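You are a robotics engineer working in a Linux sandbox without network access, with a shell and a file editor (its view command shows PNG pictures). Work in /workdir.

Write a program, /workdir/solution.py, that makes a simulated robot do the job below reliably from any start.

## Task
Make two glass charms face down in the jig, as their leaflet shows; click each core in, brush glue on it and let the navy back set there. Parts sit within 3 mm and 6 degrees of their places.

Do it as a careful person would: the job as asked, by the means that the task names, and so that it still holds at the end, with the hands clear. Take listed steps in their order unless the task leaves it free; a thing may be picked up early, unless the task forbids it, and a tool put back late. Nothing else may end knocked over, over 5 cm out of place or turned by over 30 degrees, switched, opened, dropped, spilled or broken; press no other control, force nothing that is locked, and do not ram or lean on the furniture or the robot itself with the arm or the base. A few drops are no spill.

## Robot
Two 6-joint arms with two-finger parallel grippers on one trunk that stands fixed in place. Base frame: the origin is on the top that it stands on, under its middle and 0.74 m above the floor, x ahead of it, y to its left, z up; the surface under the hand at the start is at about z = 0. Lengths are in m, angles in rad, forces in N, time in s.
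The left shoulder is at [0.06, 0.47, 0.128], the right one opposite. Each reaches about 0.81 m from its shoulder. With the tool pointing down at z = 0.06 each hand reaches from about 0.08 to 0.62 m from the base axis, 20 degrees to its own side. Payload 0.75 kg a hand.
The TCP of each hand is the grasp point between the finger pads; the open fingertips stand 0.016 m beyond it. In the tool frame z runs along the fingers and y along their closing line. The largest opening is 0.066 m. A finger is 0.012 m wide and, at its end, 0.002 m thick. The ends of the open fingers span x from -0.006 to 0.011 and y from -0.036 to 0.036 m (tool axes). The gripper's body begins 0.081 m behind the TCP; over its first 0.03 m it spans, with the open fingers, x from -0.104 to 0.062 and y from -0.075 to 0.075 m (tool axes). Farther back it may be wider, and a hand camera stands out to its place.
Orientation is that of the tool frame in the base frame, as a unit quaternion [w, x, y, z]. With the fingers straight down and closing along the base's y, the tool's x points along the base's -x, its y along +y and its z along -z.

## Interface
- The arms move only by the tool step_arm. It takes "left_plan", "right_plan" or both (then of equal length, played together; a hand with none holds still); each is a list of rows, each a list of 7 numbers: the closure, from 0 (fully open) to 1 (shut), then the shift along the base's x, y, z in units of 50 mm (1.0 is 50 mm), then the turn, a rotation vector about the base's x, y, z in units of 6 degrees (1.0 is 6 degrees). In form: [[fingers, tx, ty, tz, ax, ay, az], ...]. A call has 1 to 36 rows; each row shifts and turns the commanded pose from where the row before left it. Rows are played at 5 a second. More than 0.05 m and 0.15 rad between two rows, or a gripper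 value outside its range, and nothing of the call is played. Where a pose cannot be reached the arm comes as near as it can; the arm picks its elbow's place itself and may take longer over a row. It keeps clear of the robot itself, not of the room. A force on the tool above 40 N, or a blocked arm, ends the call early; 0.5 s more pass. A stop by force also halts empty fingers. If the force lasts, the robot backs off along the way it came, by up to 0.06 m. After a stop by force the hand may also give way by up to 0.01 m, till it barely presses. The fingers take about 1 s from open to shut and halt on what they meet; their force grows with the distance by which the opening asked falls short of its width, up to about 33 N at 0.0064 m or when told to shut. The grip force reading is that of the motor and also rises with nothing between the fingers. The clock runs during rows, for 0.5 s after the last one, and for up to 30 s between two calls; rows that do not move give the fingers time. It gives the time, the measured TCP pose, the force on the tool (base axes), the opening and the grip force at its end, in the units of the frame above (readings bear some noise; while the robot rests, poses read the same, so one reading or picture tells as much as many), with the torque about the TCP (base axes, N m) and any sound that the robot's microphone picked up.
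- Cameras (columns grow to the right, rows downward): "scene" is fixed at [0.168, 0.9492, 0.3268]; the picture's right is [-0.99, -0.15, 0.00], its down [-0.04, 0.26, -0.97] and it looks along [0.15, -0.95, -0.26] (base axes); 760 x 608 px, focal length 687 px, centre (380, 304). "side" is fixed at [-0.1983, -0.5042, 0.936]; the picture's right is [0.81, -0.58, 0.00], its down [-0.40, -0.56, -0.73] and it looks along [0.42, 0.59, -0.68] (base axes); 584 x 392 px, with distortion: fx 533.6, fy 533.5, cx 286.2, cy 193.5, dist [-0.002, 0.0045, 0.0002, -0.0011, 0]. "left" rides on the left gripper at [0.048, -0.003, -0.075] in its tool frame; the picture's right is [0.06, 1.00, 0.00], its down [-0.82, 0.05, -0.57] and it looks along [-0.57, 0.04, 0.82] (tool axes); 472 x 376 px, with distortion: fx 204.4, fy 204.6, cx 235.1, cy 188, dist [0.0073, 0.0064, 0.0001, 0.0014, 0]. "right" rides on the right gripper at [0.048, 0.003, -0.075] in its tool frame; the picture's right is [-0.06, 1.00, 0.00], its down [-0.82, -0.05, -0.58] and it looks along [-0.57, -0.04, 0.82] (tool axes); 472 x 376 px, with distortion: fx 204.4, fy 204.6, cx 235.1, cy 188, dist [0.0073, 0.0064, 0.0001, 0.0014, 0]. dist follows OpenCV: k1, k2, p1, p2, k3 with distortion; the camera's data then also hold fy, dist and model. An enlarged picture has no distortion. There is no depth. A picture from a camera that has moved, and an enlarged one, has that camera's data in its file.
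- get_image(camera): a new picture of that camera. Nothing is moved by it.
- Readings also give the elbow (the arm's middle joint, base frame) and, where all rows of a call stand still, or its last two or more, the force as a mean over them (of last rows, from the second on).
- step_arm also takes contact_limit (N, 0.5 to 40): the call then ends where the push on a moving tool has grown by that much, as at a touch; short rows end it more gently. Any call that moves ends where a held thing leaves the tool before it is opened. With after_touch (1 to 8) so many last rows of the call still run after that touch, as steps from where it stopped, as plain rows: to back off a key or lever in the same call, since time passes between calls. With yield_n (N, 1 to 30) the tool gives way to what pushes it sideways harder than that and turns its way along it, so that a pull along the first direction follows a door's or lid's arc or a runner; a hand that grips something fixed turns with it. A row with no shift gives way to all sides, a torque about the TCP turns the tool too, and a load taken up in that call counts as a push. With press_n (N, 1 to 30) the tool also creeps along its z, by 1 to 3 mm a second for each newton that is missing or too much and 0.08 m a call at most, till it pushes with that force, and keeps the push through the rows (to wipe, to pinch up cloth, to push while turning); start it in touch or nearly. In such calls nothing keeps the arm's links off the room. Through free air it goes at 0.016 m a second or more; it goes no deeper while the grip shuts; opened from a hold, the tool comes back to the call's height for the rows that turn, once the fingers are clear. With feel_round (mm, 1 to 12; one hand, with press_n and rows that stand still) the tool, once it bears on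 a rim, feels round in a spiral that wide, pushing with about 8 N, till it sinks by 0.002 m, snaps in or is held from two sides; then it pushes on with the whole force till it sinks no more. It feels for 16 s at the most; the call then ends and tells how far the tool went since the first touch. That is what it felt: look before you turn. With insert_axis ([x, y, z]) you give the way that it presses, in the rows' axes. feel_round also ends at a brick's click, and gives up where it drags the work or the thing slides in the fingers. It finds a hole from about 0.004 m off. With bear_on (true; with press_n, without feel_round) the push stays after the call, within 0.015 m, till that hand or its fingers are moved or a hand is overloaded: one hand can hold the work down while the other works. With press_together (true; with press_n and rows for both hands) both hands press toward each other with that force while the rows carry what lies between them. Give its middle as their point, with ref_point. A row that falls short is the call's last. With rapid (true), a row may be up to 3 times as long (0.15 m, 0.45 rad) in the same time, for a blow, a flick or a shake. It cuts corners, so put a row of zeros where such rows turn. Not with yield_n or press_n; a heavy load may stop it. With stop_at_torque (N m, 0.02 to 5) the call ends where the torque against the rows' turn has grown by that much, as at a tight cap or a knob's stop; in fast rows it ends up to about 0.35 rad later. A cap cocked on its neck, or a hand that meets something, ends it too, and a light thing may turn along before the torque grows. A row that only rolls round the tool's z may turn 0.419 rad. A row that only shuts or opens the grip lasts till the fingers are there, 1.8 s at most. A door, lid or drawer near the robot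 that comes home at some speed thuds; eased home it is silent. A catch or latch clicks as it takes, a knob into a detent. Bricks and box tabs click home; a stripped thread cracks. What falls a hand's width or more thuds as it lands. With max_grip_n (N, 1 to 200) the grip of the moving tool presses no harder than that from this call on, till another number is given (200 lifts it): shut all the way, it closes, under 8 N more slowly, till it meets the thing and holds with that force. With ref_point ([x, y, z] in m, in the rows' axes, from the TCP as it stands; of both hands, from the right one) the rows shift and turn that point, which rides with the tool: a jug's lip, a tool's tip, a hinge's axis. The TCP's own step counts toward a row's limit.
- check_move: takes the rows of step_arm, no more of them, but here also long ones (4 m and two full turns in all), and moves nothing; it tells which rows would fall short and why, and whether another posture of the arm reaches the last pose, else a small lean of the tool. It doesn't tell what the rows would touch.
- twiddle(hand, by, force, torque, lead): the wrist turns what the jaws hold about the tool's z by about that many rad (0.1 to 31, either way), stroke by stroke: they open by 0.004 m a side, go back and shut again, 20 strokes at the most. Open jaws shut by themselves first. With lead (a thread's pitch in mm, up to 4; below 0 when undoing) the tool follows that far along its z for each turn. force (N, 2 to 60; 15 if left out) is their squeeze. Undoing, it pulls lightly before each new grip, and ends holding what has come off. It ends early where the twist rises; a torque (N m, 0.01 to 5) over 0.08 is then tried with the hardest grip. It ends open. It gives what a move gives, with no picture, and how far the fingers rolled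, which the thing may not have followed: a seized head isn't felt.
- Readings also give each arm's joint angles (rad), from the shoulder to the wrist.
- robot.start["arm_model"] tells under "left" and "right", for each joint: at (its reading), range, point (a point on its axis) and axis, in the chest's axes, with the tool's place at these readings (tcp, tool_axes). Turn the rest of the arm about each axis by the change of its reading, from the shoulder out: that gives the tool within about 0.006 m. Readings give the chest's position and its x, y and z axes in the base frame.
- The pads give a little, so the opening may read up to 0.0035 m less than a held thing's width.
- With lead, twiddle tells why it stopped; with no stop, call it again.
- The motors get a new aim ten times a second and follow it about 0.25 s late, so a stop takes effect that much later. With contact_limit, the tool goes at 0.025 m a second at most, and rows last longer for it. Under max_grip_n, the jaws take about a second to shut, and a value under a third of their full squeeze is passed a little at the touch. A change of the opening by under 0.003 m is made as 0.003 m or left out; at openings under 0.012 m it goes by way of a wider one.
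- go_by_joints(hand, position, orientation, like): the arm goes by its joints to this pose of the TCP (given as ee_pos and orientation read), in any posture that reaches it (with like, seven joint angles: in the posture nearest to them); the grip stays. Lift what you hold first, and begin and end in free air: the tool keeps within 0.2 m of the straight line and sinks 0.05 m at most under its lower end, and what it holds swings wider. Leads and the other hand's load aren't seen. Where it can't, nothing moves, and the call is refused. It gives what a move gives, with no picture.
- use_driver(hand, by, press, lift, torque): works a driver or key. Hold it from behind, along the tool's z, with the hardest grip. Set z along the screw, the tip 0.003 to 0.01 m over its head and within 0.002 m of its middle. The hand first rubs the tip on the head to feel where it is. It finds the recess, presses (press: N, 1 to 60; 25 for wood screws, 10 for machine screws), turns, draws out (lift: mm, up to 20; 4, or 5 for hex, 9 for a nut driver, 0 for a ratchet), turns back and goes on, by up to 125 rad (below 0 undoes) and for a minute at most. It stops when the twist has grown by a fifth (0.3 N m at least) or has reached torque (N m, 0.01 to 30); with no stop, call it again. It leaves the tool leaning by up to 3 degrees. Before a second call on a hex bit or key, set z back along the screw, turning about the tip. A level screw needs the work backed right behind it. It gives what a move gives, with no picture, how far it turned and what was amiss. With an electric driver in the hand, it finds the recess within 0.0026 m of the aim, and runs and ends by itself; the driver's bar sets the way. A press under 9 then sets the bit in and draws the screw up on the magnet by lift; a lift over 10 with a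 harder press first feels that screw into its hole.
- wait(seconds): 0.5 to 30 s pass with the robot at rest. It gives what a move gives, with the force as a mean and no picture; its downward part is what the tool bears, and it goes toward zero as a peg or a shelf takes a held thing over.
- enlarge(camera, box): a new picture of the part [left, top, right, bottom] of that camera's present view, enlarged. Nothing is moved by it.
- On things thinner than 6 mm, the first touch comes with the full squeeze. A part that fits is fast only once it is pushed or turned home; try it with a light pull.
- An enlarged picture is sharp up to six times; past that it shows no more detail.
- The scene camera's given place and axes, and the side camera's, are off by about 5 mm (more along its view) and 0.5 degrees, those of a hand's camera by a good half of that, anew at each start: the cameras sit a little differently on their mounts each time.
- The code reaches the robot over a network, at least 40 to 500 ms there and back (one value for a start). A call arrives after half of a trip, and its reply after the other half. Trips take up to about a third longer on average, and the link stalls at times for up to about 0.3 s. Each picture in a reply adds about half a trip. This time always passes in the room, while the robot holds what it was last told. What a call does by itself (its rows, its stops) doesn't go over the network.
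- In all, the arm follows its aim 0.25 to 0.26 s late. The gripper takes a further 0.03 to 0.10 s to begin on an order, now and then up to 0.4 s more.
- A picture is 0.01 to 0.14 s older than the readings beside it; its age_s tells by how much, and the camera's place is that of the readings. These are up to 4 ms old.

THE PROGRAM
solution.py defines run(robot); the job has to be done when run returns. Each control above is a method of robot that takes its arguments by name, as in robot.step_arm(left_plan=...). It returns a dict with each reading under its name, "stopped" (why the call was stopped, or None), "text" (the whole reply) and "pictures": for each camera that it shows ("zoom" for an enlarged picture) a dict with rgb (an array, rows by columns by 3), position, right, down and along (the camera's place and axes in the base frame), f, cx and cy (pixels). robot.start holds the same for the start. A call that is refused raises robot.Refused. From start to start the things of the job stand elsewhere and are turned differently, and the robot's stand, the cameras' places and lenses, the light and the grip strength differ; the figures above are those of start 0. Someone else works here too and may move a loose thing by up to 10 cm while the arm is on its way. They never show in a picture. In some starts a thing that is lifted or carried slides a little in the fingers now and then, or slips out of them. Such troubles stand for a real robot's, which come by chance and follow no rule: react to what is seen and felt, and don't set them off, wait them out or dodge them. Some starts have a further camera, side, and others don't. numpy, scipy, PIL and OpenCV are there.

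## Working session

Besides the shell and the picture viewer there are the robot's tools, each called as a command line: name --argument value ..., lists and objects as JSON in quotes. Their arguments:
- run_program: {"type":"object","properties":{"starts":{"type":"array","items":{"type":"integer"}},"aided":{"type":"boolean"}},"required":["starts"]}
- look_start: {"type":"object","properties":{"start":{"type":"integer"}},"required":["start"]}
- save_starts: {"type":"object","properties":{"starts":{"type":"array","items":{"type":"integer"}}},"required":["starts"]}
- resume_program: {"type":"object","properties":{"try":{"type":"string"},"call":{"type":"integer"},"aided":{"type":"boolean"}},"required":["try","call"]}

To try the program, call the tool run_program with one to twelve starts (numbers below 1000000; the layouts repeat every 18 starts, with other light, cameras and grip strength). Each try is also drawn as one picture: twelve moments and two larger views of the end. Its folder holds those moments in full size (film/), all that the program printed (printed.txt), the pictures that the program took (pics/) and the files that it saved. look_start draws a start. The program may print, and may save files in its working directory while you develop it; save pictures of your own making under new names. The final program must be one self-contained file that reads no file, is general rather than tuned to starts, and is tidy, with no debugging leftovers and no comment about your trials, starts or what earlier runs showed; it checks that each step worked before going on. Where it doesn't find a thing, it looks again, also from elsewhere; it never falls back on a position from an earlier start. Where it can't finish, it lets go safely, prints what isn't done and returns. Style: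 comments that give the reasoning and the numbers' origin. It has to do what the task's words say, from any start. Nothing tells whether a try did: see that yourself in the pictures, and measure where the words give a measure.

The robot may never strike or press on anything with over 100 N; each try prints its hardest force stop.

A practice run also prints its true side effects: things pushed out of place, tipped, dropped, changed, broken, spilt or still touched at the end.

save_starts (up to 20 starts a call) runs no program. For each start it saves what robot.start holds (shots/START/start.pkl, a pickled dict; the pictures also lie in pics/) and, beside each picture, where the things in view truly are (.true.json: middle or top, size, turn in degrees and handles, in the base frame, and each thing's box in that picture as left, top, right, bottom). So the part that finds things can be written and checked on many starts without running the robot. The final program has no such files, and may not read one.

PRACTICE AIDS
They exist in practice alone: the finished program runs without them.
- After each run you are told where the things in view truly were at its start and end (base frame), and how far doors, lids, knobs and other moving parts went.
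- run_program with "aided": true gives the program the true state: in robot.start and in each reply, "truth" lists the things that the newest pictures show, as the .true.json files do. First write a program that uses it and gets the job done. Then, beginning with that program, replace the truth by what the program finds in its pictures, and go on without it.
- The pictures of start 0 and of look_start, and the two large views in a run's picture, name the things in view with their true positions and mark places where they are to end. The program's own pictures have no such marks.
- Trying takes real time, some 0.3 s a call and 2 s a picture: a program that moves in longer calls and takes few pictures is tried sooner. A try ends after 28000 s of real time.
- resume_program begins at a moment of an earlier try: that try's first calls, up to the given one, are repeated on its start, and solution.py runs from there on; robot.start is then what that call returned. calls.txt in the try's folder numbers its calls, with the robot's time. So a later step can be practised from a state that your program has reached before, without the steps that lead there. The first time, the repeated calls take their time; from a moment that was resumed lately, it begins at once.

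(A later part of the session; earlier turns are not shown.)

```bash
cd /workdir && cat src/60_bench.py
```

```text
# ---------------------------------------------------------------- the bench

SIDES = (1, -1)     # the left and the right nest, each with its board
SIDE_NAMES = {1: "left", -1: "right"}
HOVER = 35 * MM


def note(*_): pass  # dev
class Bench:
    """The left arm, what it knows of the things on the table, and its ways between them."""

    def __init__(self, robot):
        self.robot, self.arm = robot, Arm(robot)
        self.jig, self.leaflet, self.boards = None, None, {}
        self.stacks = {side: [] for side in SIDES}      # what lies on each nest
        self.lying = {}                                 # (part, side): where it was last seen
        self.unsure = set()                             # those of them that need a close look
        self.brush = None                               # its pose in the tool frame while it is held

    def nest(self, side, jig=None):
        return (jig or self.jig) @ flat(0, side * NEST_Y, NEST_TOP)

    def stand(self, disc, side):
        return self.boards[side] @ Pose(p=disc.place(side))

    def on_stand(self, disc, side):
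        pose = self.lying.get((disc, side))
        return pose is not None and np.linalg.norm(pose.p - self.stand(disc, side).p) < 8 * MM

    def fixtures(self):
        """All that stands on the table, but for the loose parts."""
        # The table, the trunk and the arm's own foot.
        found = [Block(Pose(), (2000, 2000), 0, 0), Block(Pose(), (0, 0), 60, 1000),
                 Block(flat(*self.arm.chain.points[0][:2], 0), (0, 0), 70, 170)]
        if self.leaflet:
            found.append(Slope(self.leaflet))
        if self.jig:
            found += [Block(self.jig, (40, 80), 0, 12), Block(self.jig, (12, 104), 0, 7)]
            for side in SIDES:
                found.append(Block(self.nest(side), (0, 0), 30, 0))
                found += [Block(self.nest(side).shifted(self.jig.R @ pin), (0, 0), 2, 6) for pin in PINS]
                if self.stacks[side]:
                    found.append(Block(self.nest(side), (0, 0), 21.5, 7.8))
        for side, board in self.boards.items():
            found.append(Block(board, (107.5, 70), 0, 8))
            found += [Block(self.stand(disc, side), (0, 0), 16.3 if disc is GLASS else 12, 0) for disc in DISCS]
            if side > 0:
                found.append(Block(board @ SAMPLE_ON_BOARD, (0, 0), 25, 25))
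            else:
                found.append(Block(board @ BRUSH_ON_BOARD, (0, 0), 19, 46))
                if self.brush is None:
                    found.append(Block(board @ BRUSH_ON_BOARD, (0, 0), 12, 124))
        return found

    def obstacles(self, but=None):
        return self.fixtures() + [Block(pose, (0, 0), part.radius / MM, part.height / MM)
                                  for (part, side), pose in self.lying.items() if (part, side) != but]

    # -------- moving about

    def raised(self, pose, height):
        """The angles for a pose lifted to a height, leaning outward as far as the reach needs."""
        axis = unit(np.cross(pose.p - self.arm.chain.points[0], Z))
        for lean in np.arange(0, 41, 4) * DEG:
            q = self.arm.angles(Pose(turn(axis * lean) @ pose.R, (*pose.p[:2], max(height, pose.p[2]))))
            if q is not None:
                return q
        raise Trouble("a place is out of reach")

    def go(self, goal):
        """Up, across and down to a pose in free air, over the lowest way that is clear."""
        arm, obstacles = self.arm, self.obstacles()
        points = np.vstack([finger_points(arm.gap), BODY_POINTS])
        if self.brush:
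            points = np.vstack([points, self.brush @ (np.linspace(BRUSH_TIP, BRUSH_TOP, 12)[:, None] * Z)])
        start = arm.hand
        for height in (0.06, 0.09, 0.13, 0.17, 0.21, 0.26):
            up = [self.raised(start, z) for z in np.arange(height, start.p[2], -0.04)[::-1]]
            down = [self.raised(goal, z) for z in [*np.arange(height, goal.p[2], -0.04), 0]]
            across = np.linspace(([arm.q] + up)[-1], down[0], 25)
            room = [clearance(obstacles, arm.model.hand(q) @ points) for q in across]
            # The arm trails and sags by up to 15 mm on its way.
            if min(room) > min(25 * MM, room[0] - 3 * MM, room[-1] - 3 * MM) and min(room) > 15 * MM:
                return arm.follow([arm.q] + up + down)
        raise Trouble("there is no clear way")

    def hover(self, goal):
        """Comes to rest at a pose; a second short move takes out the first one's 2 degrees of lag."""
        arm, above = self.arm, goal.shifted(10 * MM * Z)
        if np.linalg.norm(arm.hand.p - goal.p) > 0.04 or np.linalg.norm(turn_between(arm.hand.R, goal.R)) > 0.3:
            self.go(above)
        arm.follow([arm.q, self.raised(above, 0)])
        arm.come_down(goal.p - arm.hand.p)

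    def possible(self, goal, gap, obstacles, margin, elbow=0.5):
        """Whether the hand can come down to this pose, with the fingers clear by a margin."""
        if clearance(obstacles, goal @ finger_points(gap)) < margin or clearance(obstacles, goal @ BODY_POINTS) < 12 * MM:
            return False
        for height in (HOVER + 15 * MM, 0):
            q = self.arm.angles(goal.shifted(height * Z))
            # A nearly straight elbow or wrist can't set the hand finely.
            if q is None or q[2] < (0.4 if height else elbow) or q[4] < 0.3:
                return False
        return True

    def orientations(self, place, swing=0):
        """Headings and leans for the tool at a place, the easiest first."""
        heading = self.arm.outward(place) + swing * DEG
        options = sorted(((yaw, lean) for yaw in range(-180, 180, 15) for lean in range(-35, 46, 5)),
                         key=lambda o: abs(o[0]) / 40 + abs(o[1]) / 5)
        return [(heading + yaw * DEG, lean * DEG) for yaw, lean in options]

    def look_at(self, place, width, swing=0):
        """A picture of so wide a stretch, from as near and as straight above as there is room for."""
        arm, obstacles = self.arm, self.obstacles()
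        if arm.closure:
            arm.open(rows=2)
        for distance in width / 2 + np.array([0, 0.04, 0.09]):
            for yaw, lean in self.orientations(place, swing):
                R = pointing(yaw, lean)
                goal = Pose(R, place - R @ (FINGERTIPS + distance * Z))
                if (clearance(obstacles, goal @ np.vstack([finger_points(arm.OPEN), BODY_POINTS])) > 20 * MM
                        and arm.angles(goal) is not None):
                    self.go(goal)
                    return arm.look(place, width)
        raise Trouble("there is no room to look at a place")

    # -------- getting to know the table

    def prepare(self):
        """Parks the right arm, learns the left arm's errors and finds the things."""
        right = read_pose(self.robot.start, "right").p
        if right[1] > -0.3:
            way = np.array([0.33, -0.40, 0.26]) - right
            rows = int(np.linalg.norm(way) / 0.03) + 1
            self.robot.step_arm(right_plan=[[0, *(way / rows / (50 * MM)).tolist(), 0, 0, 0]] * rows)
        self.arm.open(rows=1)
        views = self.survey()
        calibration = Calibration(self.arm.model)
        self.learn_at_jig(calibration, views)
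        # The boards lie far apart, so they show how the arm's foot is tilted.
        things = {side: calibration.add_thing(self.find_board(views, side, DISCS)) for side in SIDES}
        for view in views:
            for thing, outline in [(0, jig_outline)] + [(thing, board_outline) for thing in things.values()]:
                if np.linalg.norm(view.camera.p - calibration.pose(thing).p) < 0.45:
                    calibration.add_view(thing, view, outline, calibration.pose(thing), spread(2, 2, 0.7, 1))
        calibration.adjust(2, 2)
        # Edges are found to a few tenths of a pixel; a larger misfit means a wrong model.
        if calibration.adjust(0.3) > 0.3:
            raise Trouble("the pictures of the jig and the boards don't agree")
        self.jig = calibration.pose(0)
        self.boards = {side: calibration.pose(thing) for side, thing in things.items()}
        self.lying = {(disc, side): self.stand(disc, side) for disc in DISCS for side in SIDES}
        note("cal", calibration.x, self.jig.R, self.jig.p)  # dev
        self.find_leaflet(views)
        self.find_bezels(views)
        note("state", self)  # dev

    def survey(self):
        views = []
        for x, y, z, lean in SURVEY:
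            self.go(Pose(pointing(0, lean * DEG), (x, y, z)))
            views.append(self.arm.look())
        return views

    def learn_at_jig(self, calibration, views):
        arm = self.arm
        found = [Map([view], NEST_TOP, TOP_LOW, TOP_HIGH, 4 * MM).match(
            jig_drawing, 0.1, np.arange(-90, 90, 6) * DEG) for view in views]
        self.jig, score = max(found, key=lambda f: f[1])
        if score < 0.55:
            raise Trouble("the jig isn't in sight")
        calibration.add_thing(self.jig)
        for yaw, lean, distance in JIG_LOOKS:
            middle = self.jig @ (NEST_TOP * Z)
            camera = pointing(self.jig.yaw + yaw * DEG, lean * DEG) @ arm.model.mount.R
            goal = Pose(camera, middle - distance * camera[:, 2]) @ arm.model.mount.inverse()
            if arm.angles(goal) is None:
                continue
            self.go(goal)
            view = arm.look(middle, 0.2)
            guess, _ = Map([view], NEST_TOP, middle - 0.13, middle + 0.13, 1.5 * MM).match(
                jig_drawing, 0.1, self.jig.yaw + np.arange(-12, 13, 3) * DEG)
            if calibration.add_view(0, view, jig_outline, guess, spread(5, 5, 2, 2)):
                calibration.adjust(3, 2)
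                self.jig = calibration.pose(0)
        if len(calibration.edges) < len(JIG_LOOKS) / 2:
            raise Trouble("the jig isn't seen well enough")
        calibration.add_fingers(arm.look(arm.hand @ (5 * MM * Z), 0.075))

    def find_board(self, views, side, discs, where=lambda points: True):
        plan = Map(views, 8 * MM, TOP_LOW, TOP_HIGH, 3 * MM)
        board, score = plan.match(board_drawing(side, discs), 0.136, np.arange(-180, 180, 6) * DEG, where(plan.points))
        if score < 0.45:
            raise Trouble("a board isn't in sight")
        nearest = sorted(views, key=lambda view: np.linalg.norm(view.camera.p - board.p))[:3]
        return Fit(nearest, board_outline, board, spread(3, 0, 0, 2.5)).pose

    def find_boards_again(self):
        """Someone may have moved a board, with what lies on it."""
        views = self.survey()
        for side, old in self.boards.items():
            discs = [disc for disc in DISCS if self.on_stand(disc, side)]
            new = self.find_board(views, side, discs, lambda points: np.linalg.norm(points - old.p, axis=-1) < 0.15)
            # An emptied board looks the same when turned round.
            if abs(wrap(new.yaw - old.yaw)) > np.pi / 2:
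                new = new @ flat(0, 0, 0, np.pi)
            print("board", side, (new.p - old.p) * 1e3, round(wrap(new.yaw - old.yaw) / DEG))  # dev
            self.boards[side] = new
            for disc in discs:
                self.lying[disc, side] = self.stand(disc, side)

    def find_leaflet(self, views):
        self.leaflet, score = Map(views, 0, TOP_LOW, TOP_HIGH, 3 * MM).match(
            leaflet_drawing, 0.201, np.arange(-30, 31, 2) * DEG)
        if score < 0.5:
            raise Trouble("the leaflet isn't in sight")

    def unclaimed(self, points, but, apart):
        """Which of these places lie before the leaflet and apart from the round things that are known."""
        known = [pose.p for key, pose in self.lying.items() if key != but]
        known += [self.nest(side).p for side in SIDES if self.stacks[side] or but is None]
        known += [self.boards[1] @ SAMPLE_ON_BOARD.p, self.boards[-1] @ BRUSH_ON_BOARD.p]
        free = (self.leaflet.inverse() @ points)[..., 0] < -15 * MM
        for place in known:
            free &= np.linalg.norm((points - place)[..., :2], axis=-1) > apart
        return free

    def find_bezels(self, views):
        """The two likeliest places; a close look will tell whether bezels lie there."""
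        plan = Map(views, 5 * MM, TOP_LOW, TOP_HIGH, 1.5 * MM)
        where, found = self.unclaimed(plan.points, None, 22 * MM), []
        for _ in SIDES:
            found.append(plan.match(bezel_drawing, 0.029, [0], where)[0])
            where &= np.linalg.norm(plan.points - found[-1].p, axis=-1) > 30 * MM
        for side, bezel in zip(SIDES, sorted(found, key=lambda bezel: -bezel.p[1])):
            self.lying[BEZEL, side] = bezel
            self.unsure.add((BEZEL, side))

    def examine(self, part, side, place):
        """Looks at a place from two sides; notes the part's pose if it lies there."""
        views = [self.look_at(place * [1, 1, 0] + 10 * MM * Z, 0.11, swing) for swing in (30, -30)]
        fit = fit_resting(views, part, place)
        note("fits", fit)  # dev
        pose, clear = fit.pose, 1
        print("  examine", part.name, pose.p * 1e3, round(pose.slant / DEG), round(fit.support, 2), np.array(features(views[0], pose, part.height)))  # dev
        if part is BEZEL:
            pose, clear = find_tab(views, pose)
        else:
            # A disc's turn can't be seen; it most likely is what it was.
            pose = pose @ flat(0, 0, 0, self.lying[part, side].yaw - pose.yaw)
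        if fit.support < 0.72 or clear < 0.2 or not self.unclaimed(pose.p, (part, side), 8 * MM):
            return False
        self.lying[part, side] = pose
        self.unsure.discard((part, side))
        return True

    def search(self, part, side):
        """Looks for a part where it was, then around there, then over the whole work top."""
        last = self.lying[part, side].p * [1, 1, 0]
        if self.examine(part, side, last):
            return
        self.find_boards_again()
        grid = [np.array([x, y, 0]) for x in (0.14, 0.27, 0.40) for y in np.arange(-0.12, 0.53, 0.128)]
        tried = []
        for middle in [self.lying[part, side].p * [1, 1, 0]] + sorted(grid, key=lambda p: np.linalg.norm(p - last)):
            view = self.look_at(middle, 0.22)
            note("pic")  # dev
            plans = [Map([view], z, middle - 0.12, middle + 0.12, 0.7 * MM) for z in (3 * MM, 11 * MM, 20 * MM)]
            scores = np.stack([plan.rings(part.radius) for plan in plans])
            points = np.stack([plan.points for plan in plans])
            scores *= self.unclaimed(points, (part, side), 10 * MM)
            for _ in range(3):
                for place in tried:
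                    scores *= np.linalg.norm((points - place)[..., :2], axis=-1) > 12 * MM
                print("  ring", points.reshape(-1, 3)[scores.argmax()] * 1e3, scores.max().round(2))  # dev
                if scores.max() < 0.35:
                    break
                tried.append(points.reshape(-1, 3)[scores.argmax()])
                if self.examine(part, side, tried[-1]):
                    return
        raise Lost(f"the {SIDE_NAMES[side]} {part.name} is nowhere to be seen")
```

```bash
cd /workdir && cat src/70_job.py
```

```text
# ---------------------------------------------------------------- the job

class Grasp:
    """How a part is taken: the tool's pose in the part's frame, and the opening to come with.

    The pads' lowest corner reaches `depth` below the part's top.
    """

    def __init__(self, part, yaw, lean, depth, gap):
        R, over = pointing(yaw, lean), max(depth - part.height / 2, min(depth, 2 * MM) / 2)
        self.point, self.gap = grip_point(lean, over), gap
        self.tool = Pose(R, (part.height - depth + over) * Z - R @ self.point)


class Job(Bench):
    """The leaflet's steps."""
    TRIES = 6

    def __init__(self, robot):
        super().__init__(robot)
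        self.held = None          # the held part with its side, and its pose in the tool frame
        self.taken_at = None      # the hand's pose when it took what it holds

    def steps(self):
        """Each step is done for both charms before the next, as on the leaflet."""
        steps = [("finding the things", self.prepare)]
        for part in (BEZEL, GLASS, PICTURE, CORE, BACK):
            if part is BACK:
                steps += [(f"gluing the {SIDE_NAMES[side]} core", self.glue, side) for side in SIDES]
                steps.append(("putting the brush back", self.return_brush))
            for side in SIDES:
                steps.append((f"laying the {SIDE_NAMES[side]} {part.name}", self.add, part, side))
                if part is CORE:
                    steps.append((f"clicking the {SIDE_NAMES[side]} core in", self.click, side))
        return steps + [("letting the glue set", self.let_set)]

    def persist(self, step, *arguments):
        """Does a step; after a trouble it finds its bearings again and starts the step anew."""
        trouble = None
        for _ in range(self.TRIES):
            try:
                if trouble:
                    self.recover(trouble)
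                return step(*arguments)
            except Lost:
                raise
            except Trouble as error:
                trouble = error
                print(f"Trouble: {trouble}.")
                note("trouble", self)  # dev
                if isinstance(trouble, Dropped):
                    self.note_drop()
        raise trouble

    def note_drop(self):
        if self.held:
            key, pose = self.held
            pose = self.arm.hand @ pose
            self.lying[key] = flat(*pose.p[:2], 0, pose.yaw)
            self.unsure.add(key)
        self.held = self.brush = None

    def recover(self, trouble):
        if not (self.held or self.brush) and self.arm.closure == 1:
            self.arm.open(min(self.arm.gap + 8 * MM, self.arm.OPEN), 1)
        if self.arm.hand.p[2] < 0.07:
            self.arm.rise(HOVER)
        if isinstance(trouble, Missing):
            self.find_boards_again()

    # -------- taking a part

    def choose(self, part, side, pose):
        """The easiest grasp that works both where the part lies and over its nest, or None."""
        here, there = self.obstacles(but=(part, side)), self.obstacles(but=(part, side))
        if clearance(here, (pose @ part.points) + 2 * MM * Z) < 0.5 * MM:
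            return None     # it lies under something
        if part is BEZEL:
            here.append(Block(pose @ flat(31 * MM, 0, 0), (5, 0), 7, 8))    # its tab
            depths = np.array([5, 3.5]) * MM
        else:
            depths = [part.height / 2 + 2 * MM]
        width, nest = 2 * part.radius, self.nest(side)
        for elbow in (0.8, 0.5):
            for depth in depths:
                place = nest.shifted((2 * MM if part is BEZEL else BEZEL_HEIGHT + 1 * MM + depth - part.height) * Z)
                for yaw, lean in self.orientations(nest.p):
                    for spare in (13 * MM, 7 * MM):
                        grasp = Grasp(part, yaw - nest.yaw, lean, depth, width + spare)
                        if (self.possible(pose @ grasp.tool, grasp.gap, here, 1.5 * MM, elbow)
                                and self.possible(place @ grasp.tool, width + 6 * MM, there, 0.7 * MM, elbow)):
                            return grasp
        return None

    def fingertip_pose(self, places, obstacles, margin):
        """An orientation in which the shut fingers can get to all these places, or None."""
        for yaw, lean in self.orientations(places[0]):
            R = pointing(yaw, lean)
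            tip = grip_point(lean, 0) if lean else FINGERTIPS
            if all(self.possible(Pose(R, place - R @ tip), 0, obstacles, margin) for place in places):
                return R, tip
        return None

    def pull_clear(self, side):
        """Draws a bezel that can't be taken where it lies to a free place, with a fingertip inside it."""
        arm, pose = self.arm, self.lying[BEZEL, side]
        fixtures, obstacles = self.fixtures(), self.obstacles(but=(BEZEL, side))
        level = 8 * MM * (pose.p[2] - BEZEL_RADIUS * np.sin(pose.slant) > 4 * MM)    # a board's mat, or the table
        start, ring = np.r_[pose.p[:2], level], BEZEL_RADIUS * spokes(24)
        for distance in np.array([25, 40, 55, 70, 85]) * MM:
            for direction in spokes(16):
                end = flat(*(start + distance * direction), pose.yaw)
                swept = np.linspace(start + 5 * MM * direction, end.p, 8)[:, None] + ring + 10 * MM * Z
                if (clearance(fixtures, swept) < 0.5 * MM
                        or clearance(obstacles, end @ (BEZEL.points * [1.15, 1.15, 0.5])) < 3 * MM
                        or max(clearance(fixtures, point) for point in end @ ring[::3]) > 1 * MM):
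                    continue
                # The fingers cross the bezel's hole before they meet its wall.
                way = np.linspace(start, end.p + 14 * MM * direction, 4) + 2.5 * MM * Z
                tool = self.fingertip_pose(way, obstacles, 1.5 * MM)
                if tool is None or self.choose(BEZEL, side, end) is None:
                    continue
                R, tip = tool
                print("  pull", distance, direction, "lean", round(180 - Pose(R).slant / DEG))  # dev
                arm.shut(10)
                self.hover(Pose(R, way[0] + HOVER * Z - R @ tip))
                arm.settle(tip, way[0], np.array([3, 3, 1]) * MM)
                self.unsure.add((BEZEL, side))
                arm.shift((way[-1] - way[0], int(distance / (4 * MM)) + 4))
                reached = arm.hand @ tip - 14 * MM * direction
                print("  pulled", (arm.hand @ tip - way[-1]) * 1e3)  # dev
                self.lying[BEZEL, side] = flat(*reached[:2], level, pose.yaw)
                arm.shift((-8 * MM * direction, 2))
                return arm.rise(HOVER)
        raise Lost(f"the {SIDE_NAMES[side]} bezel can't be reached")

    def fetch(self, part, side):
        arm, key = self.arm, (part, side)
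        for _ in range(3):
            if key in self.unsure:
                self.search(part, side)
            guess = self.lying[key]
            grasp = self.choose(part, side, guess)
            if grasp or part is not BEZEL:
                break
            self.pull_clear(side)
        if grasp is None:
            raise Lost(f"the {SIDE_NAMES[side]} {part.name} can't be taken where it lies")
        if arm.closure:
            arm.open(rows=2)
        self.hover((guess @ grasp.tool).shifted(HOVER * Z))
        view = arm.look(guess.p, 0.08)
        fit = Fit([view], part.outline, guess, spread(2.5, 0.7, 0.7))
        note("fits", fit)  # dev
        print(part.name, side, (fit.pose.p - guess.p) * 1e3, round(fit.support, 2), "yaw", round(np.arctan2(-grasp.tool.R[0, 1], grasp.tool.R[1, 1]) / DEG), "lean", round(-np.arcsin(grasp.tool.R[2, 0]) / DEG), np.array(features(view, fit.pose, part.height)))  # dev
        self.unsure.add(key)
        if fit.support < 0.68:
            raise Trouble(f"the {SIDE_NAMES[side]} {part.name} isn't where it was")
        self.lying[key] = fit.pose
        arm.open(grasp.gap, 1)
        miss = arm.settle(grasp.point, fit.pose @ grasp.tool @ grasp.point, np.array([1, 1, 0.6]) * MM)
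        arm.shut(part.force)
        # The pads give by about 1 mm.
        if not -3 * MM < arm.gap - 2 * part.radius < 1 * MM:
            raise Trouble(f"the fingers didn't close on the {part.name}")
        held = arm.hand.inverse() @ self.lying.pop(key)
        held.p[1] = 0       # the fingers centre it
        self.held, self.taken_at = (key, held), arm.hand
        arm.rise(HOVER)
        note("pick", miss)  # dev

    # -------- laying it

    def fit_held(self, view):
        """Finds the held part in a picture. It can slide and rock between the pads, but not across them."""
        (part, side), held = self.held
        hand = self.arm.hand
        for slide, rock in ((1.5, 2.5), (4, 10)):
            doubt = np.array([slide * MM, 0.15 * MM, 0.7 * slide * MM, 0.3 * DEG, rock * DEG, 1e-6])
            fit = Fit([view], part.outline, hand @ held, doubt, hand.R)
            if fit.support > 0.7:
                break
        new = hand.inverse() @ fit.pose
        note("held", (new.p - held.p), turn_between(held.R, new.R), fit.support)  # dev
        if fit.support < 0.55:
            note("fits", fit)  # dev
            raise Trouble(f"the {part.name} isn't seen between the fingers")
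        self.held = ((part, side), new)
        return fit

    def sight_nest(self, view, side):
        """Where a picture shows a nest, or the bezel on it. This takes out the arm's last errors."""
        jig = Fit([view], lambda eye: jig_outline(eye, not self.stacks[side]), self.jig, spread(0.8, 0.6, 0))
        if jig.support < 0.55:
            note("fits", jig)  # dev
            raise Trouble("the jig isn't seen clearly")
        nest = self.nest(side, jig.pose)
        if not self.stacks[side]:
            return jig, nest
        bezel = Fit([view], rim_outline, nest, spread(0.6, 0, 0))
        note("nest", jig.pose.p - self.jig.p, jig.support, nest.inverse() @ bezel.pose.p, bezel.support)  # dev
        return bezel, bezel.pose

    def aim(self, part, side):
        """Hovers beside the nest, where one picture shows both it and the held part."""
        arm, nest = self.arm, self.nest(side)
        for _ in range(3):
            tool = nest @ self.held[1].inverse()
            ahead = unit(tool.R[:, 0] * [-1, -1, 0])
            self.hover(tool.shifted(40 * MM * Z + 30 * MM * ahead))
            view = arm.look(nest @ (20 * MM * Z) + 12 * MM * ahead, 0.1)
            fit = self.fit_held(view)
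            sighted, place = self.sight_nest(view, side)
            note("fits", fit, sighted)  # dev
            pose = fit.pose
            if part is BEZEL:
                # It can roll a little as the fingers close.
                turned, clear = find_tab([arm.look(pose.p, 0.1)], pose)
                note("pic")  # dev
                print("  tab", round(wrap(turned.yaw - pose.yaw) / DEG), round(clear, 2))  # dev
                if clear > 0.2 and abs(wrap(turned.yaw - pose.yaw)) < 25 * DEG:
                    pose = turned
                    self.held = (self.held[0], arm.hand.inverse() @ pose)
            if np.linalg.norm(turn_between(pose.R, place.R)) < 3 * DEG:
                break
        return place

    def lay(self, part, side):
        arm, place = self.arm, self.aim(part, side)
        middle = self.held[1].p
        if part is BEZEL:
            # It is centred just over the pins and then lowered between them.
            miss = arm.settle(middle, place.p + 6.5 * MM * Z, np.array([0.55, 0.55, 1]) * MM)
            arm.shift((-4 * MM * Z, 8))
        else:
            # The fingertips stay 1 mm over the bezel, whose mouth catches a disc within 1.1 mm.
            under = -((finger_points(arm.gap) - middle) @ arm.hand.R[2]).min()
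            miss = arm.settle(middle, place.p + (BEZEL_HEIGHT + 1 * MM + max(under, 0)) * Z,
                              np.array([0.45, 0.45, 0.8]) * MM)
        note("lay", miss)  # dev
        arm.open(2 * part.radius + 7 * MM, 1)
        self.unsure.discard(self.held[0])
        self.held = None
        self.stacks[side].append(part)
        arm.rise(HOVER)

    def inspect(self, part, side):
        nest = self.nest(side)
        view = self.look_at(nest.p + 5 * MM * Z, 0.09)
        fit, bezel = self.sight_nest(view, side)
        tab, clear = find_tab([view], bezel)
        note("fits", fit)  # dev
        note("inspect", part.name, side, bezel.R, bezel.p, wrap(tab.yaw - nest.yaw), clear)  # dev

    def add(self, part, side):
        if part not in self.stacks[side]:
            if not self.held:
                self.fetch(part, side)
            self.lay(part, side)
        self.inspect(part, side)

    def click(self, side):
        """Presses the core's middle with the shut fingers, harder and harder, till it snaps in."""
        arm, top = self.arm, self.nest(side) @ ((CORE.seat + CORE.height) * Z)
        R, tip = self.fingertip_pose([top + 2 * MM * Z], self.obstacles(), 1 * MM)
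        arm.shut(30)
        self.hover(Pose(R, top + 20 * MM * Z - R @ tip))
        arm.settle(tip, top + 2 * MM * Z, np.ones(3) * 1.5 * MM)
        snaps = arm.snaps
        for force in (5, 10, 18, 24, 30):
            arm.shift((np.zeros(3), 5), press_n=force)
            if arm.snaps > snaps:
                break
        print("  click", force, (arm.hand @ tip - top) * 1e3)  # dev
        arm.shift((50 * MM * Z, 4))
        if arm.snaps == snaps:
            raise Trouble(f"the {SIDE_NAMES[side]} core didn't click")

    # -------- the glue

    def sight_holder(self, width):
        guess = self.boards[-1] @ BRUSH_ON_BOARD
        view = self.arm.look(guess @ (55 * MM * Z), width)
        holder = Fit([view], holder_outline, guess, spread(2.5, 0.5, 0.2))
        print("  holder", (holder.pose.p - guess.p) * 1e3, round(holder.support, 2))  # dev
        if holder.support < 0.55:
            note("fits", holder)  # dev
            raise Missing("the brush's holder isn't where it was")
        return view, holder.pose

    def sight_standing_brush(self):
        view, holder = self.sight_holder(0.135)
        brush = Fit([view], standing_brush_outline, holder, spread(0.7, 0.3, 2))
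        note("fits", brush)  # dev
        print("  standing", round(brush.support, 2), round(brush.pose.slant / DEG))  # dev
        if brush.support < 0.55:
            raise Trouble("the brush isn't in its holder")
        return brush.pose

    def take_brush(self):
        """The brush is held like a pen, at 30 degrees to the fingers, so that the camera sees its tip."""
        arm, holder = self.arm, self.boards[-1] @ BRUSH_ON_BOARD
        R = pointing(arm.outward(holder.p), 30 * DEG)
        point, ahead = np.array([3, 0, 4]) * MM, unit(R[:, 2] * [1, 1, 0])
        arm.open(50 * MM, 2)
        self.hover(Pose(R, holder @ (95 * MM * Z) - R @ point - 40 * MM * ahead))
        brush = self.sight_standing_brush()
        arm.shift((40 * MM * ahead, 4))
        arm.settle(point, brush @ (BRUSH_GRIP * Z), np.ones(3) * 1.5 * MM)
        arm.shut(20)
        if not -3 * MM < arm.gap - 2 * BRUSH_RADIUS < 1 * MM:
            raise Trouble("the fingers didn't close on the brush")
        self.brush, self.taken_at = arm.hand.inverse() @ brush, arm.hand
        self.brush.p[1] = 0
        arm.rise(50 * MM)

    def fit_brush(self, view):
        """Finds the held brush in a picture: it can slide along itself and rock between the pads."""
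        hand, grip = self.arm.hand, Pose(p=BRUSH_GRIP * Z)
        guess = hand @ self.brush @ grip
        along = guess.R[:, 2]
        across = unit(np.cross(hand.R[:, 1], along))
        axes = np.stack([across, np.cross(along, across), along], 1)
        for slide, rock in ((1.5, 2), (5, 8)):
            fit = Fit([view], lambda eye: held_brush_outline(grip @ eye).placed(grip.inverse()), guess,
                      np.array([0.3 * slide * MM, 0.15 * MM, slide * MM, 0.3 * DEG, rock * DEG, 1e-6]), axes)
            if fit.support > 0.7:
                break
        new = hand.inverse() @ fit.pose @ grip.inverse()
        print("  brush tip moved", (new @ (BRUSH_TIP * Z) - self.brush @ (BRUSH_TIP * Z)) * 1e3, round(fit.support, 2))  # dev
        note("fits", fit)  # dev
        if fit.support < 0.5:
            raise Trouble("the brush isn't seen between the fingers")
        self.brush = new

    def glue(self, side):
        """Three strokes across the core, well inside its edge; the glue shows as white on gold."""
        if self.brush is None:
            self.take_brush()
        arm, core = self.arm, self.nest(side) @ (BACK.seat * Z)
        heading = arm.outward(core)
        away, sideways, _ = turn(Z * heading).T
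        R = pointing(heading, 27 * DEG)
        above = Pose(R, core + 22 * MM * Z - R @ (self.brush @ (BRUSH_TIP * Z)))
        self.hover(above)
        before = arm.look(core + 18 * MM * Z, 0.11)
        self.fit_brush(before)
        tip, core = self.brush @ (BRUSH_TIP * Z), self.sight_nest(before, side)[1] @ (BACK.seat * Z)
        # Sideways strokes take the first joint only, so the tip keeps its height.
        for offset, length in ((8, 13), (0, 19), (-8, 13)):
            start = core + (offset * away + length / 2 * sideways) * MM
            # The glue takes from 3 mm away, so the tip is brought into line higher up.
            arm.settle(tip, start + 8 * MM * Z, np.array([2.5, 2.5, 3]) * MM)
            miss = arm.settle(tip, start + 1 * MM * Z, np.array([2, 2, 1]) * MM)
            arm.shift((-length * MM * sideways, 10))
            note("stroke", miss, arm.hand @ tip - core)  # dev
            arm.rise(15 * MM)
        self.hover(above)
        after = arm.look(core + 18 * MM * Z, 0.11)
        note("pic")  # dev
        face = core + np.sqrt(np.linspace(0.02, 1, 30))[:, None, None] * 15 * MM * spokes(60)
        paler = tones_at(before, face)[0][..., 2] - tones_at(after, face)[0][..., 2] > 0.15
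        print("  glued", round(paler.mean(), 2))  # dev
        if paler.mean() < 0.05:
            raise Trouble(f"no glue is seen on the {SIDE_NAMES[side]} core")

    def return_brush(self):
        arm, holder = self.arm, self.boards[-1] @ BRUSH_ON_BOARD
        if self.brush:
            R = pointing(arm.outward(holder.p), 30 * DEG)
            for _ in range(3):
                upright = np.cross(R @ self.brush.R[:, 2], Z)
                R = turn(upright) @ R
                self.hover(Pose(R, holder @ ((HOLDER_TOP + 12 * MM) * Z) - R @ (self.brush @ (BRUSH_TIP * Z))))
                view, holder = self.sight_holder(0.14)
                self.fit_brush(view)
                if (arm.hand @ self.brush).slant < 4 * DEG:
                    break
            # The thin end goes in freely; the handle's shoulder has 1.4 mm of play in the hole.
            shoulder = self.brush @ (40 * MM * Z)
            miss = arm.settle(shoulder, holder @ ((HOLDER_TOP + 4 * MM) * Z), np.array([0.8, 0.8, 2]) * MM)
            arm.shift(((miss[2] - 7 * MM) * Z, 10))
            arm.open(50 * MM, 1)
            self.brush = None
            arm.shift((20 * MM * Z - 45 * MM * unit(arm.hand.R[:, 2] * [1, 1, 0]), 5))
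        self.sight_standing_brush()

    def let_set(self):
        """The hand goes well clear and the glue gets 90 s, twice what it needs."""
        self.go(Pose(pointing(0, 0), self.jig.p + [-0.05, 0.05, 0.2]))
        for _ in range(3):
            self.robot.wait(seconds=30)
```

```bash
cd /workdir && cat tools/dev.py exp/all.py tools/lib.py tools/mkres.py tools/held.py tools/crop.py tools/truth.py; ls tools exp runs
```

```text
import pickle, time, traceback
np.set_printoptions(linewidth=200,suppress=True,precision=2)
class Rec:
    def __init__(s,robot): s._r=robot; s.start=robot.start; s.Refused=robot.Refused; s.log=[('start',{},robot.start)]; s.notes=[]
    def __getattr__(s,name):
        def f(**k):
            r=getattr(s._r,name)(**k); s.log.append((name,k,r)); return r
        return f
    def save(s):
        out=[]
        for n,k,r in s.log:
            r=dict(r); r['pictures']={c:{**p,'rgb':cv2.imencode('.png',np.asarray(p['rgb']))[1]} for c,p in r.get('pictures',{}).items() if n!='start' or c=='left'}; out.append((n,k,r))
        pickle.dump(out,open('log.pkl','wb')); pickle.dump(s.notes,open('notes.pkl','wb'))
REC=[]; _print=print; LINES=[]
def print(*a,**k):
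    """Everything goes to log.txt; only troubles and the ending are shown."""
    line=' '.join(map(str,a)); LINES.append('%3d %s'%(len(REC[0].log)-1 if REC else 0,line))
    if line.startswith(('Trouble','Not done','!','Done')): _print(LINES[-1][:230])
def run(robot):
    rec=Rec(robot); REC[:]=[rec]; LINES[:]=[]
    try: experiment(rec)
    except Exception: print('!',traceback.format_exc()[-200:]); LINES.append(traceback.format_exc())
    finally: rec.save(); open('log.txt','w').write('\n'.join(LINES)+'\n')
def state_of(J):
    P=lambda p:None if p is None else (p.R.tolist(),p.p.tolist())
    return dict(cal=next(n for n in REC[0].notes if n[0]=='cal')[1].tolist(),jig=P(J.jig),leaflet=P(J.leaflet),boards={s:P(b) for s,b in J.boards.items()},call=len(REC[0].log)-1,
        lying={(k[0].name,k[1]):P(p) for k,p in J.lying.items()},unsure=[(k[0].name,k[1]) for k in J.unsure],stacks={s:len(v) for s,v in J.stacks.items()},closure=J.arm.closure,slack=J.arm.slack.tolist(),
        held=J.held and ((J.held[0][0].name,J.held[0][1]),P(J.held[1])),brush=P(J.brush),taken=P(J.taken_at))
def truth_text(T): return ' '.join('%s(%d,%d y%d t%d z%d)'%(t['name'][:3],round(t['centre'][0]*1e3),round(t['centre'][1]*1e3),t['yaw'],t['tilt'],round(t['foot_top_z'][1]*1e3)) for t in T)
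def note(tag,*a):
    rec=REC[0]; i=len(rec.log)-1
    if tag=='cal': rec.notes.append((tag,)+a); print('cal',a[0]*1e3)
    elif tag in('state','trouble'):
        if any(n[0]=='cal' for n in rec.notes): rec.notes.append(('state',state_of(a[0])))
    elif tag=='fits':
        rec.notes.append((i,tag,[(m.view.pixels(f.pose.inverse()@c,m.points),f.on_edge[-len(m.points):]) for f in a if hasattr(f,'on_edge') for m,c in zip(f.matches[-1:],f.cameras[-1:])]))
    else:
        rec.notes.append((i,tag)+a)
        if tag in('pick','lay','stroke'): print('  ',tag,*[x*1e3 for x in a])
        if tag=='held': print('   held',a[0]*1e3,round(a[1][1]/DEG,1),round(a[2],2))
        if tag=='nest': print('   nest',a[0]*1e3,round(a[1],2),a[2][:2]*1e3,round(a[3],2))
        if tag=='inspect':
            print('   inspect tab',round(a[4]/DEG),round(a[5],2),'TRUE',truth_text([t for t in rec.log[-1][2].get('truth',[]) if np.hypot(*(np.array(t['centre'])-a[3])[:2])<.025]))
def tell(name):
    print('   T',truth_text([t for t in REC[0].log[-1][2].get('truth',[]) if name in t['name']]))
def experiment(robot):
    J=Job(robot)
    for name,step,*a in J.steps():
        J.persist(step,*a); note('state',J)
    print('Done',round(J.arm.reply['time']))
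import glob,pickle,sys,os
sys.path.insert(0,'/workdir/tools')
from mont import mont
for _f in sorted(glob.glob('/workdir/src/[1-8]*.py')): exec(compile(open(_f).read(),_f,'exec'))
np.set_printoptions(linewidth=200,suppress=True,precision=2)
def load(run):
    L=pickle.load(open(run+'/log.pkl','rb'))
    for n,k,r in L:
        for p in r.get('pictures',{}).values():
            if p['rgb'].ndim<3: p['rgb']=cv2.imdecode(p['rgb'],1)
    return L
def notes(run): return pickle.load(open(run+'/notes.pkl','rb'))
class Replay:
    def __init__(s,log): s.log=log; s.start=log[0][2]; s.i=0; s.Refused=Exception
    def __getattr__(s,name):
        def f(**k):
            s.i+=1; n,_,r=s.log[s.i]; assert n==name,(s.i,n,name); return r
        return f
def rgb_of(m,wb=True):
    t=m.tones.copy()
    if wb: t[...,1:]-=np.median(t[m.seen][:,1:],0)
    L,a,b=np.moveaxis(t,-1,0); g=L-(a-b)/3; return np.ascontiguousarray((np.exp(np.stack([g-b,g,g+a],-1))*150-8).clip(0,255).astype(np.uint8)*m.seen[...,None])
def views_of(log,model):
    out=[]; last=log[0][2]
    for i,(n,k,r) in enumerate(log[1:],1):
        if 'left_ee_pos' in r: last=r
        if k.get('camera')=='left':
            v=View(list(r['pictures'].values())[0],model,np.array(last['left_joint angles'])[model.chain.used],last['left_finger_gap']); v.i=i; v.kind=n; v.raw=list(r['pictures'].values())[0]['rgb']; out.append(v)
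    return out
def paint(v,items,k=1):
    im=cv2.resize(v.rgb.astype(np.uint8)[:,:,::-1],None,fx=k,fy=k,interpolation=cv2.INTER_CUBIC)
    for uv,col in items:
        for u in (np.reshape(uv,(-1,2))+.5)*k-.5:
            if np.abs(u).max()<5000: cv2.circle(im,tuple((u*16).round().astype(int).tolist()),14,col,-1,cv2.LINE_AA,4)
    return im
def setup(run):
    """log, model, jig, dict call->view"""
    log=load('runs/'+run); N=notes('runs/'+run); c=next(n for n in N if n[0]=='cal'); m=Model(log[0][2]); m.set(c[1])
    return log,m,Pose(c[2],c[3]),{v.i:v for v in views_of(log,m)}
def job_of(run):
    """A Job with the knowledge that prepare() had in that run."""
    log,m,jig,V=setup(run); S=next(n[1] for n in notes('runs/'+run) if n[0]=='state'); J=Job(Replay(log)); P=lambda p:Pose(np.array(p[0]),p[1])
    J.arm.model.set(np.array(S['cal'])); J.jig=P(S['jig']); J.leaflet=P(S['leaflet']); J.boards={s:P(b) for s,b in S['boards'].items()}
    return J,log,V
# usage: mkres.py run exp.py : solution.py that resumes with the knowledge that prepare() had in that run
from lib import *
run=sys.argv[1]; log=load('runs/'+run); N=notes('runs/'+run); st=log[0][2]
S=next((n[1] for n in N if n[0]=='state'),None)
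if S is None:
    J=Bench(Replay(log)); J.prepare(); P=lambda p:(p.R.tolist(),p.p.tolist())
    S=dict(cal=next(n for n in N if n[0]=='cal')[1].tolist(),jig=P(J.jig),leaflet=P(J.leaflet),boards={s:P(b) for s,b in J.boards.items()})
    N.append(('state',S)); pickle.dump(N,open('runs/'+run+'/notes.pkl','wb'))
pic={k:(np.asarray(v).tolist() if k!='rgb' else None) for k,v in st['pictures']['left'].items()}
head={'arm_model':st['arm_model'],'chest position':st['chest position'],'pictures':{'left':pic}}
txt=f'''
STATE={S!r}
HEAD={head!r}
def resumed(robot,stack=4,closure=0):
    HEAD['pictures']['left']['rgb']=np.zeros((376,472,3),np.uint8)
    r=robot.start if 'left_ee_pos' in robot.start else robot._r.wait(seconds=.5)
    robot.start={{**r,**HEAD}}; robot.log[0]=('start',{{}},robot.start)
    J=Job(robot); P=lambda p:Pose(np.array(p[0]),p[1]); J.arm.model.set(np.array(STATE['cal'])); J.arm.closure=closure
    J.jig=P(STATE['jig']); J.leaflet=P(STATE['leaflet']); J.boards={{s:P(b) for s,b in STATE['boards'].items()}}
    J.stacks={{s:(['bezel']+DISCS)[:n] for s,n in zip(SIDES,np.broadcast_to(stack,2))}}
    robot.notes+=[('cal',np.array(STATE['cal']),J.jig.R,J.jig.p),('state',STATE)]
    return J
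'''
open('exp/_head.py','w').write(txt); os.system('./mk.sh exp/_head.py '+' '.join(sys.argv[2:]))
print(S['boards'])
import sys,re,glob
for f in sorted(glob.glob(f'/workdir/runs/{sys.argv[1]}*/log.txt')):
    print(f.split('/')[-2]); row=None
    for l in open(f):
        w=l.split()
        if len(w)<2: continue
        if w[1] in('bezel','glass','picture','core','back') and 'yaw' in w:
            if row: print(row)
            row='%4s %-7s%3s y%4s l%3s'%(w[0],w[1],w[2],w[w.index('yaw')+1],w[w.index('lean')+1]); name=w[1][:3].replace('cor','ink').replace('bez','bra').replace('bac','nav')
        elif row and w[1] in('pick','held','lay','tab'):
            v=[float(x) for x in re.findall(r'-?\d+\.?\d*',l.split(w[1])[1])]; row+=' %s '%w[1]+' '.join('%4.1f'%x for x in v[:4 if w[1]=='held' else 3 if w[1]!='tab' else 1])
        elif row and w[1]=='inspect': row+=' -> '+' '.join(re.findall(name+r'\([^)]*\)',l))
        elif row and w[1]=='Trouble:': row+=' !'+l.split('Trouble:')[1][:25].strip()
    print(row)
from lib import *
# usage: crop.py run cols calls [x0,y0,x1,y1 as shares] : raw pictures, cropped
run=sys.argv[1]; cols=int(sys.argv[2]); log=load('runs/'+run); ims=[]
b=[float(x) for x in sys.argv[4].split(',')] if len(sys.argv)>4 else [0,0,1,1]
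for i in map(int,sys.argv[3].split(',')):
    im=list(log[i][2]['pictures'].values())[0]['rgb'][:,:,::-1]; h,w=im.shape[:2]; im=im[int(b[1]*h):int(b[3]*h),int(b[0]*w):int(b[2]*w)]
    k=1760/cols/im.shape[1]; im=cv2.resize(im,None,fx=k,fy=k,interpolation=cv2.INTER_CUBIC); cv2.putText(im,str(i),(5,22),0,.7,(0,0,255),2); ims.append(im)
print(h,w); mont(ims,cols,'view/a.png')
import json,glob
def things(s):
    T={}
    for f in glob.glob(f'/workdir/shots/{s%18}/pics/*.true.json'):
        for t in json.load(open(f))['things']: T[(t['name'],tuple(t['centre']))]=t
    return list(T.values())
if __name__=='__main__':
    for s in range(18):
        T=things(s); f=lambda n:' '.join('(%d,%d,%d%s)'%(t['centre'][0]*1e3,t['centre'][1]*1e3,t['yaw'],' z%d'%(t['centre'][2]*1e3) if n=='brass bezel' and t['centre'][2]>.0045 else '') for t in sorted(T,key=lambda t:-t['centre'][1]) if t['name']==n)
        print(s,'bez',f('brass bezel'),'| cab',f('glass cabochon'),'| back',f('navy card back'))
    print(sorted({t['name'] for s in range(18) for t in things(s)}))
exp:
_head.py
all.py
b1.py
b2.py
b3.py
b4.py
b5.py
base.py
c1.py
e1.py
e10.py
e11.py
e12.py
e2.py
e3.py
e4.py
e5.py
e6.py
e7.py
e8.py
e9.py
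p1.py
p2.py
p3.py
p4.py
shear.py

runs:
002_start1
003_start4
003_start6
004_start0
005_start0
006_start3
007_start6
008_start0
008_start1
008_start14
008_start6
009_start0
009_start6
010_start0
011_start0
011_start1
012_start0
013_start1
013_start3
014_start1
014_start3
015_start1
015_start3
016_start13
016_start9
017_start10
017_start15
018_start10
018_start15
019_start16
020_start10
020_start15
021_start15
022_start15
023_start15
024_start15
025_start15
026_start15
027_start15
028_start15
029_start10
029_start3
030_start16
030_start2
030_start5
030_start6
030_start7
030_start8
031_start16
031_start2
031_start5
031_start6
031_start7
031_start8

tools:
cal1.py
cal2.py
calls.py
crop.py
dev.py
dims.py
held.py
jl.py
kin.py
lib.py
meas.py
mkres.py
mont.py
over.py
rnd.py
rnd2.py
see.py
still.py
t1.py
t10.py
t11.py
t12.py
t13.py
t14.py
t15.py
t16.py
t17.py
t18.py
t19.py
t2.py
t20.py
t21.py
t22.py
t23.py
t3.py
t4.py
t5.py
t6.py
t7.py
t8.py
t9.py
tq.py
truth.py
```

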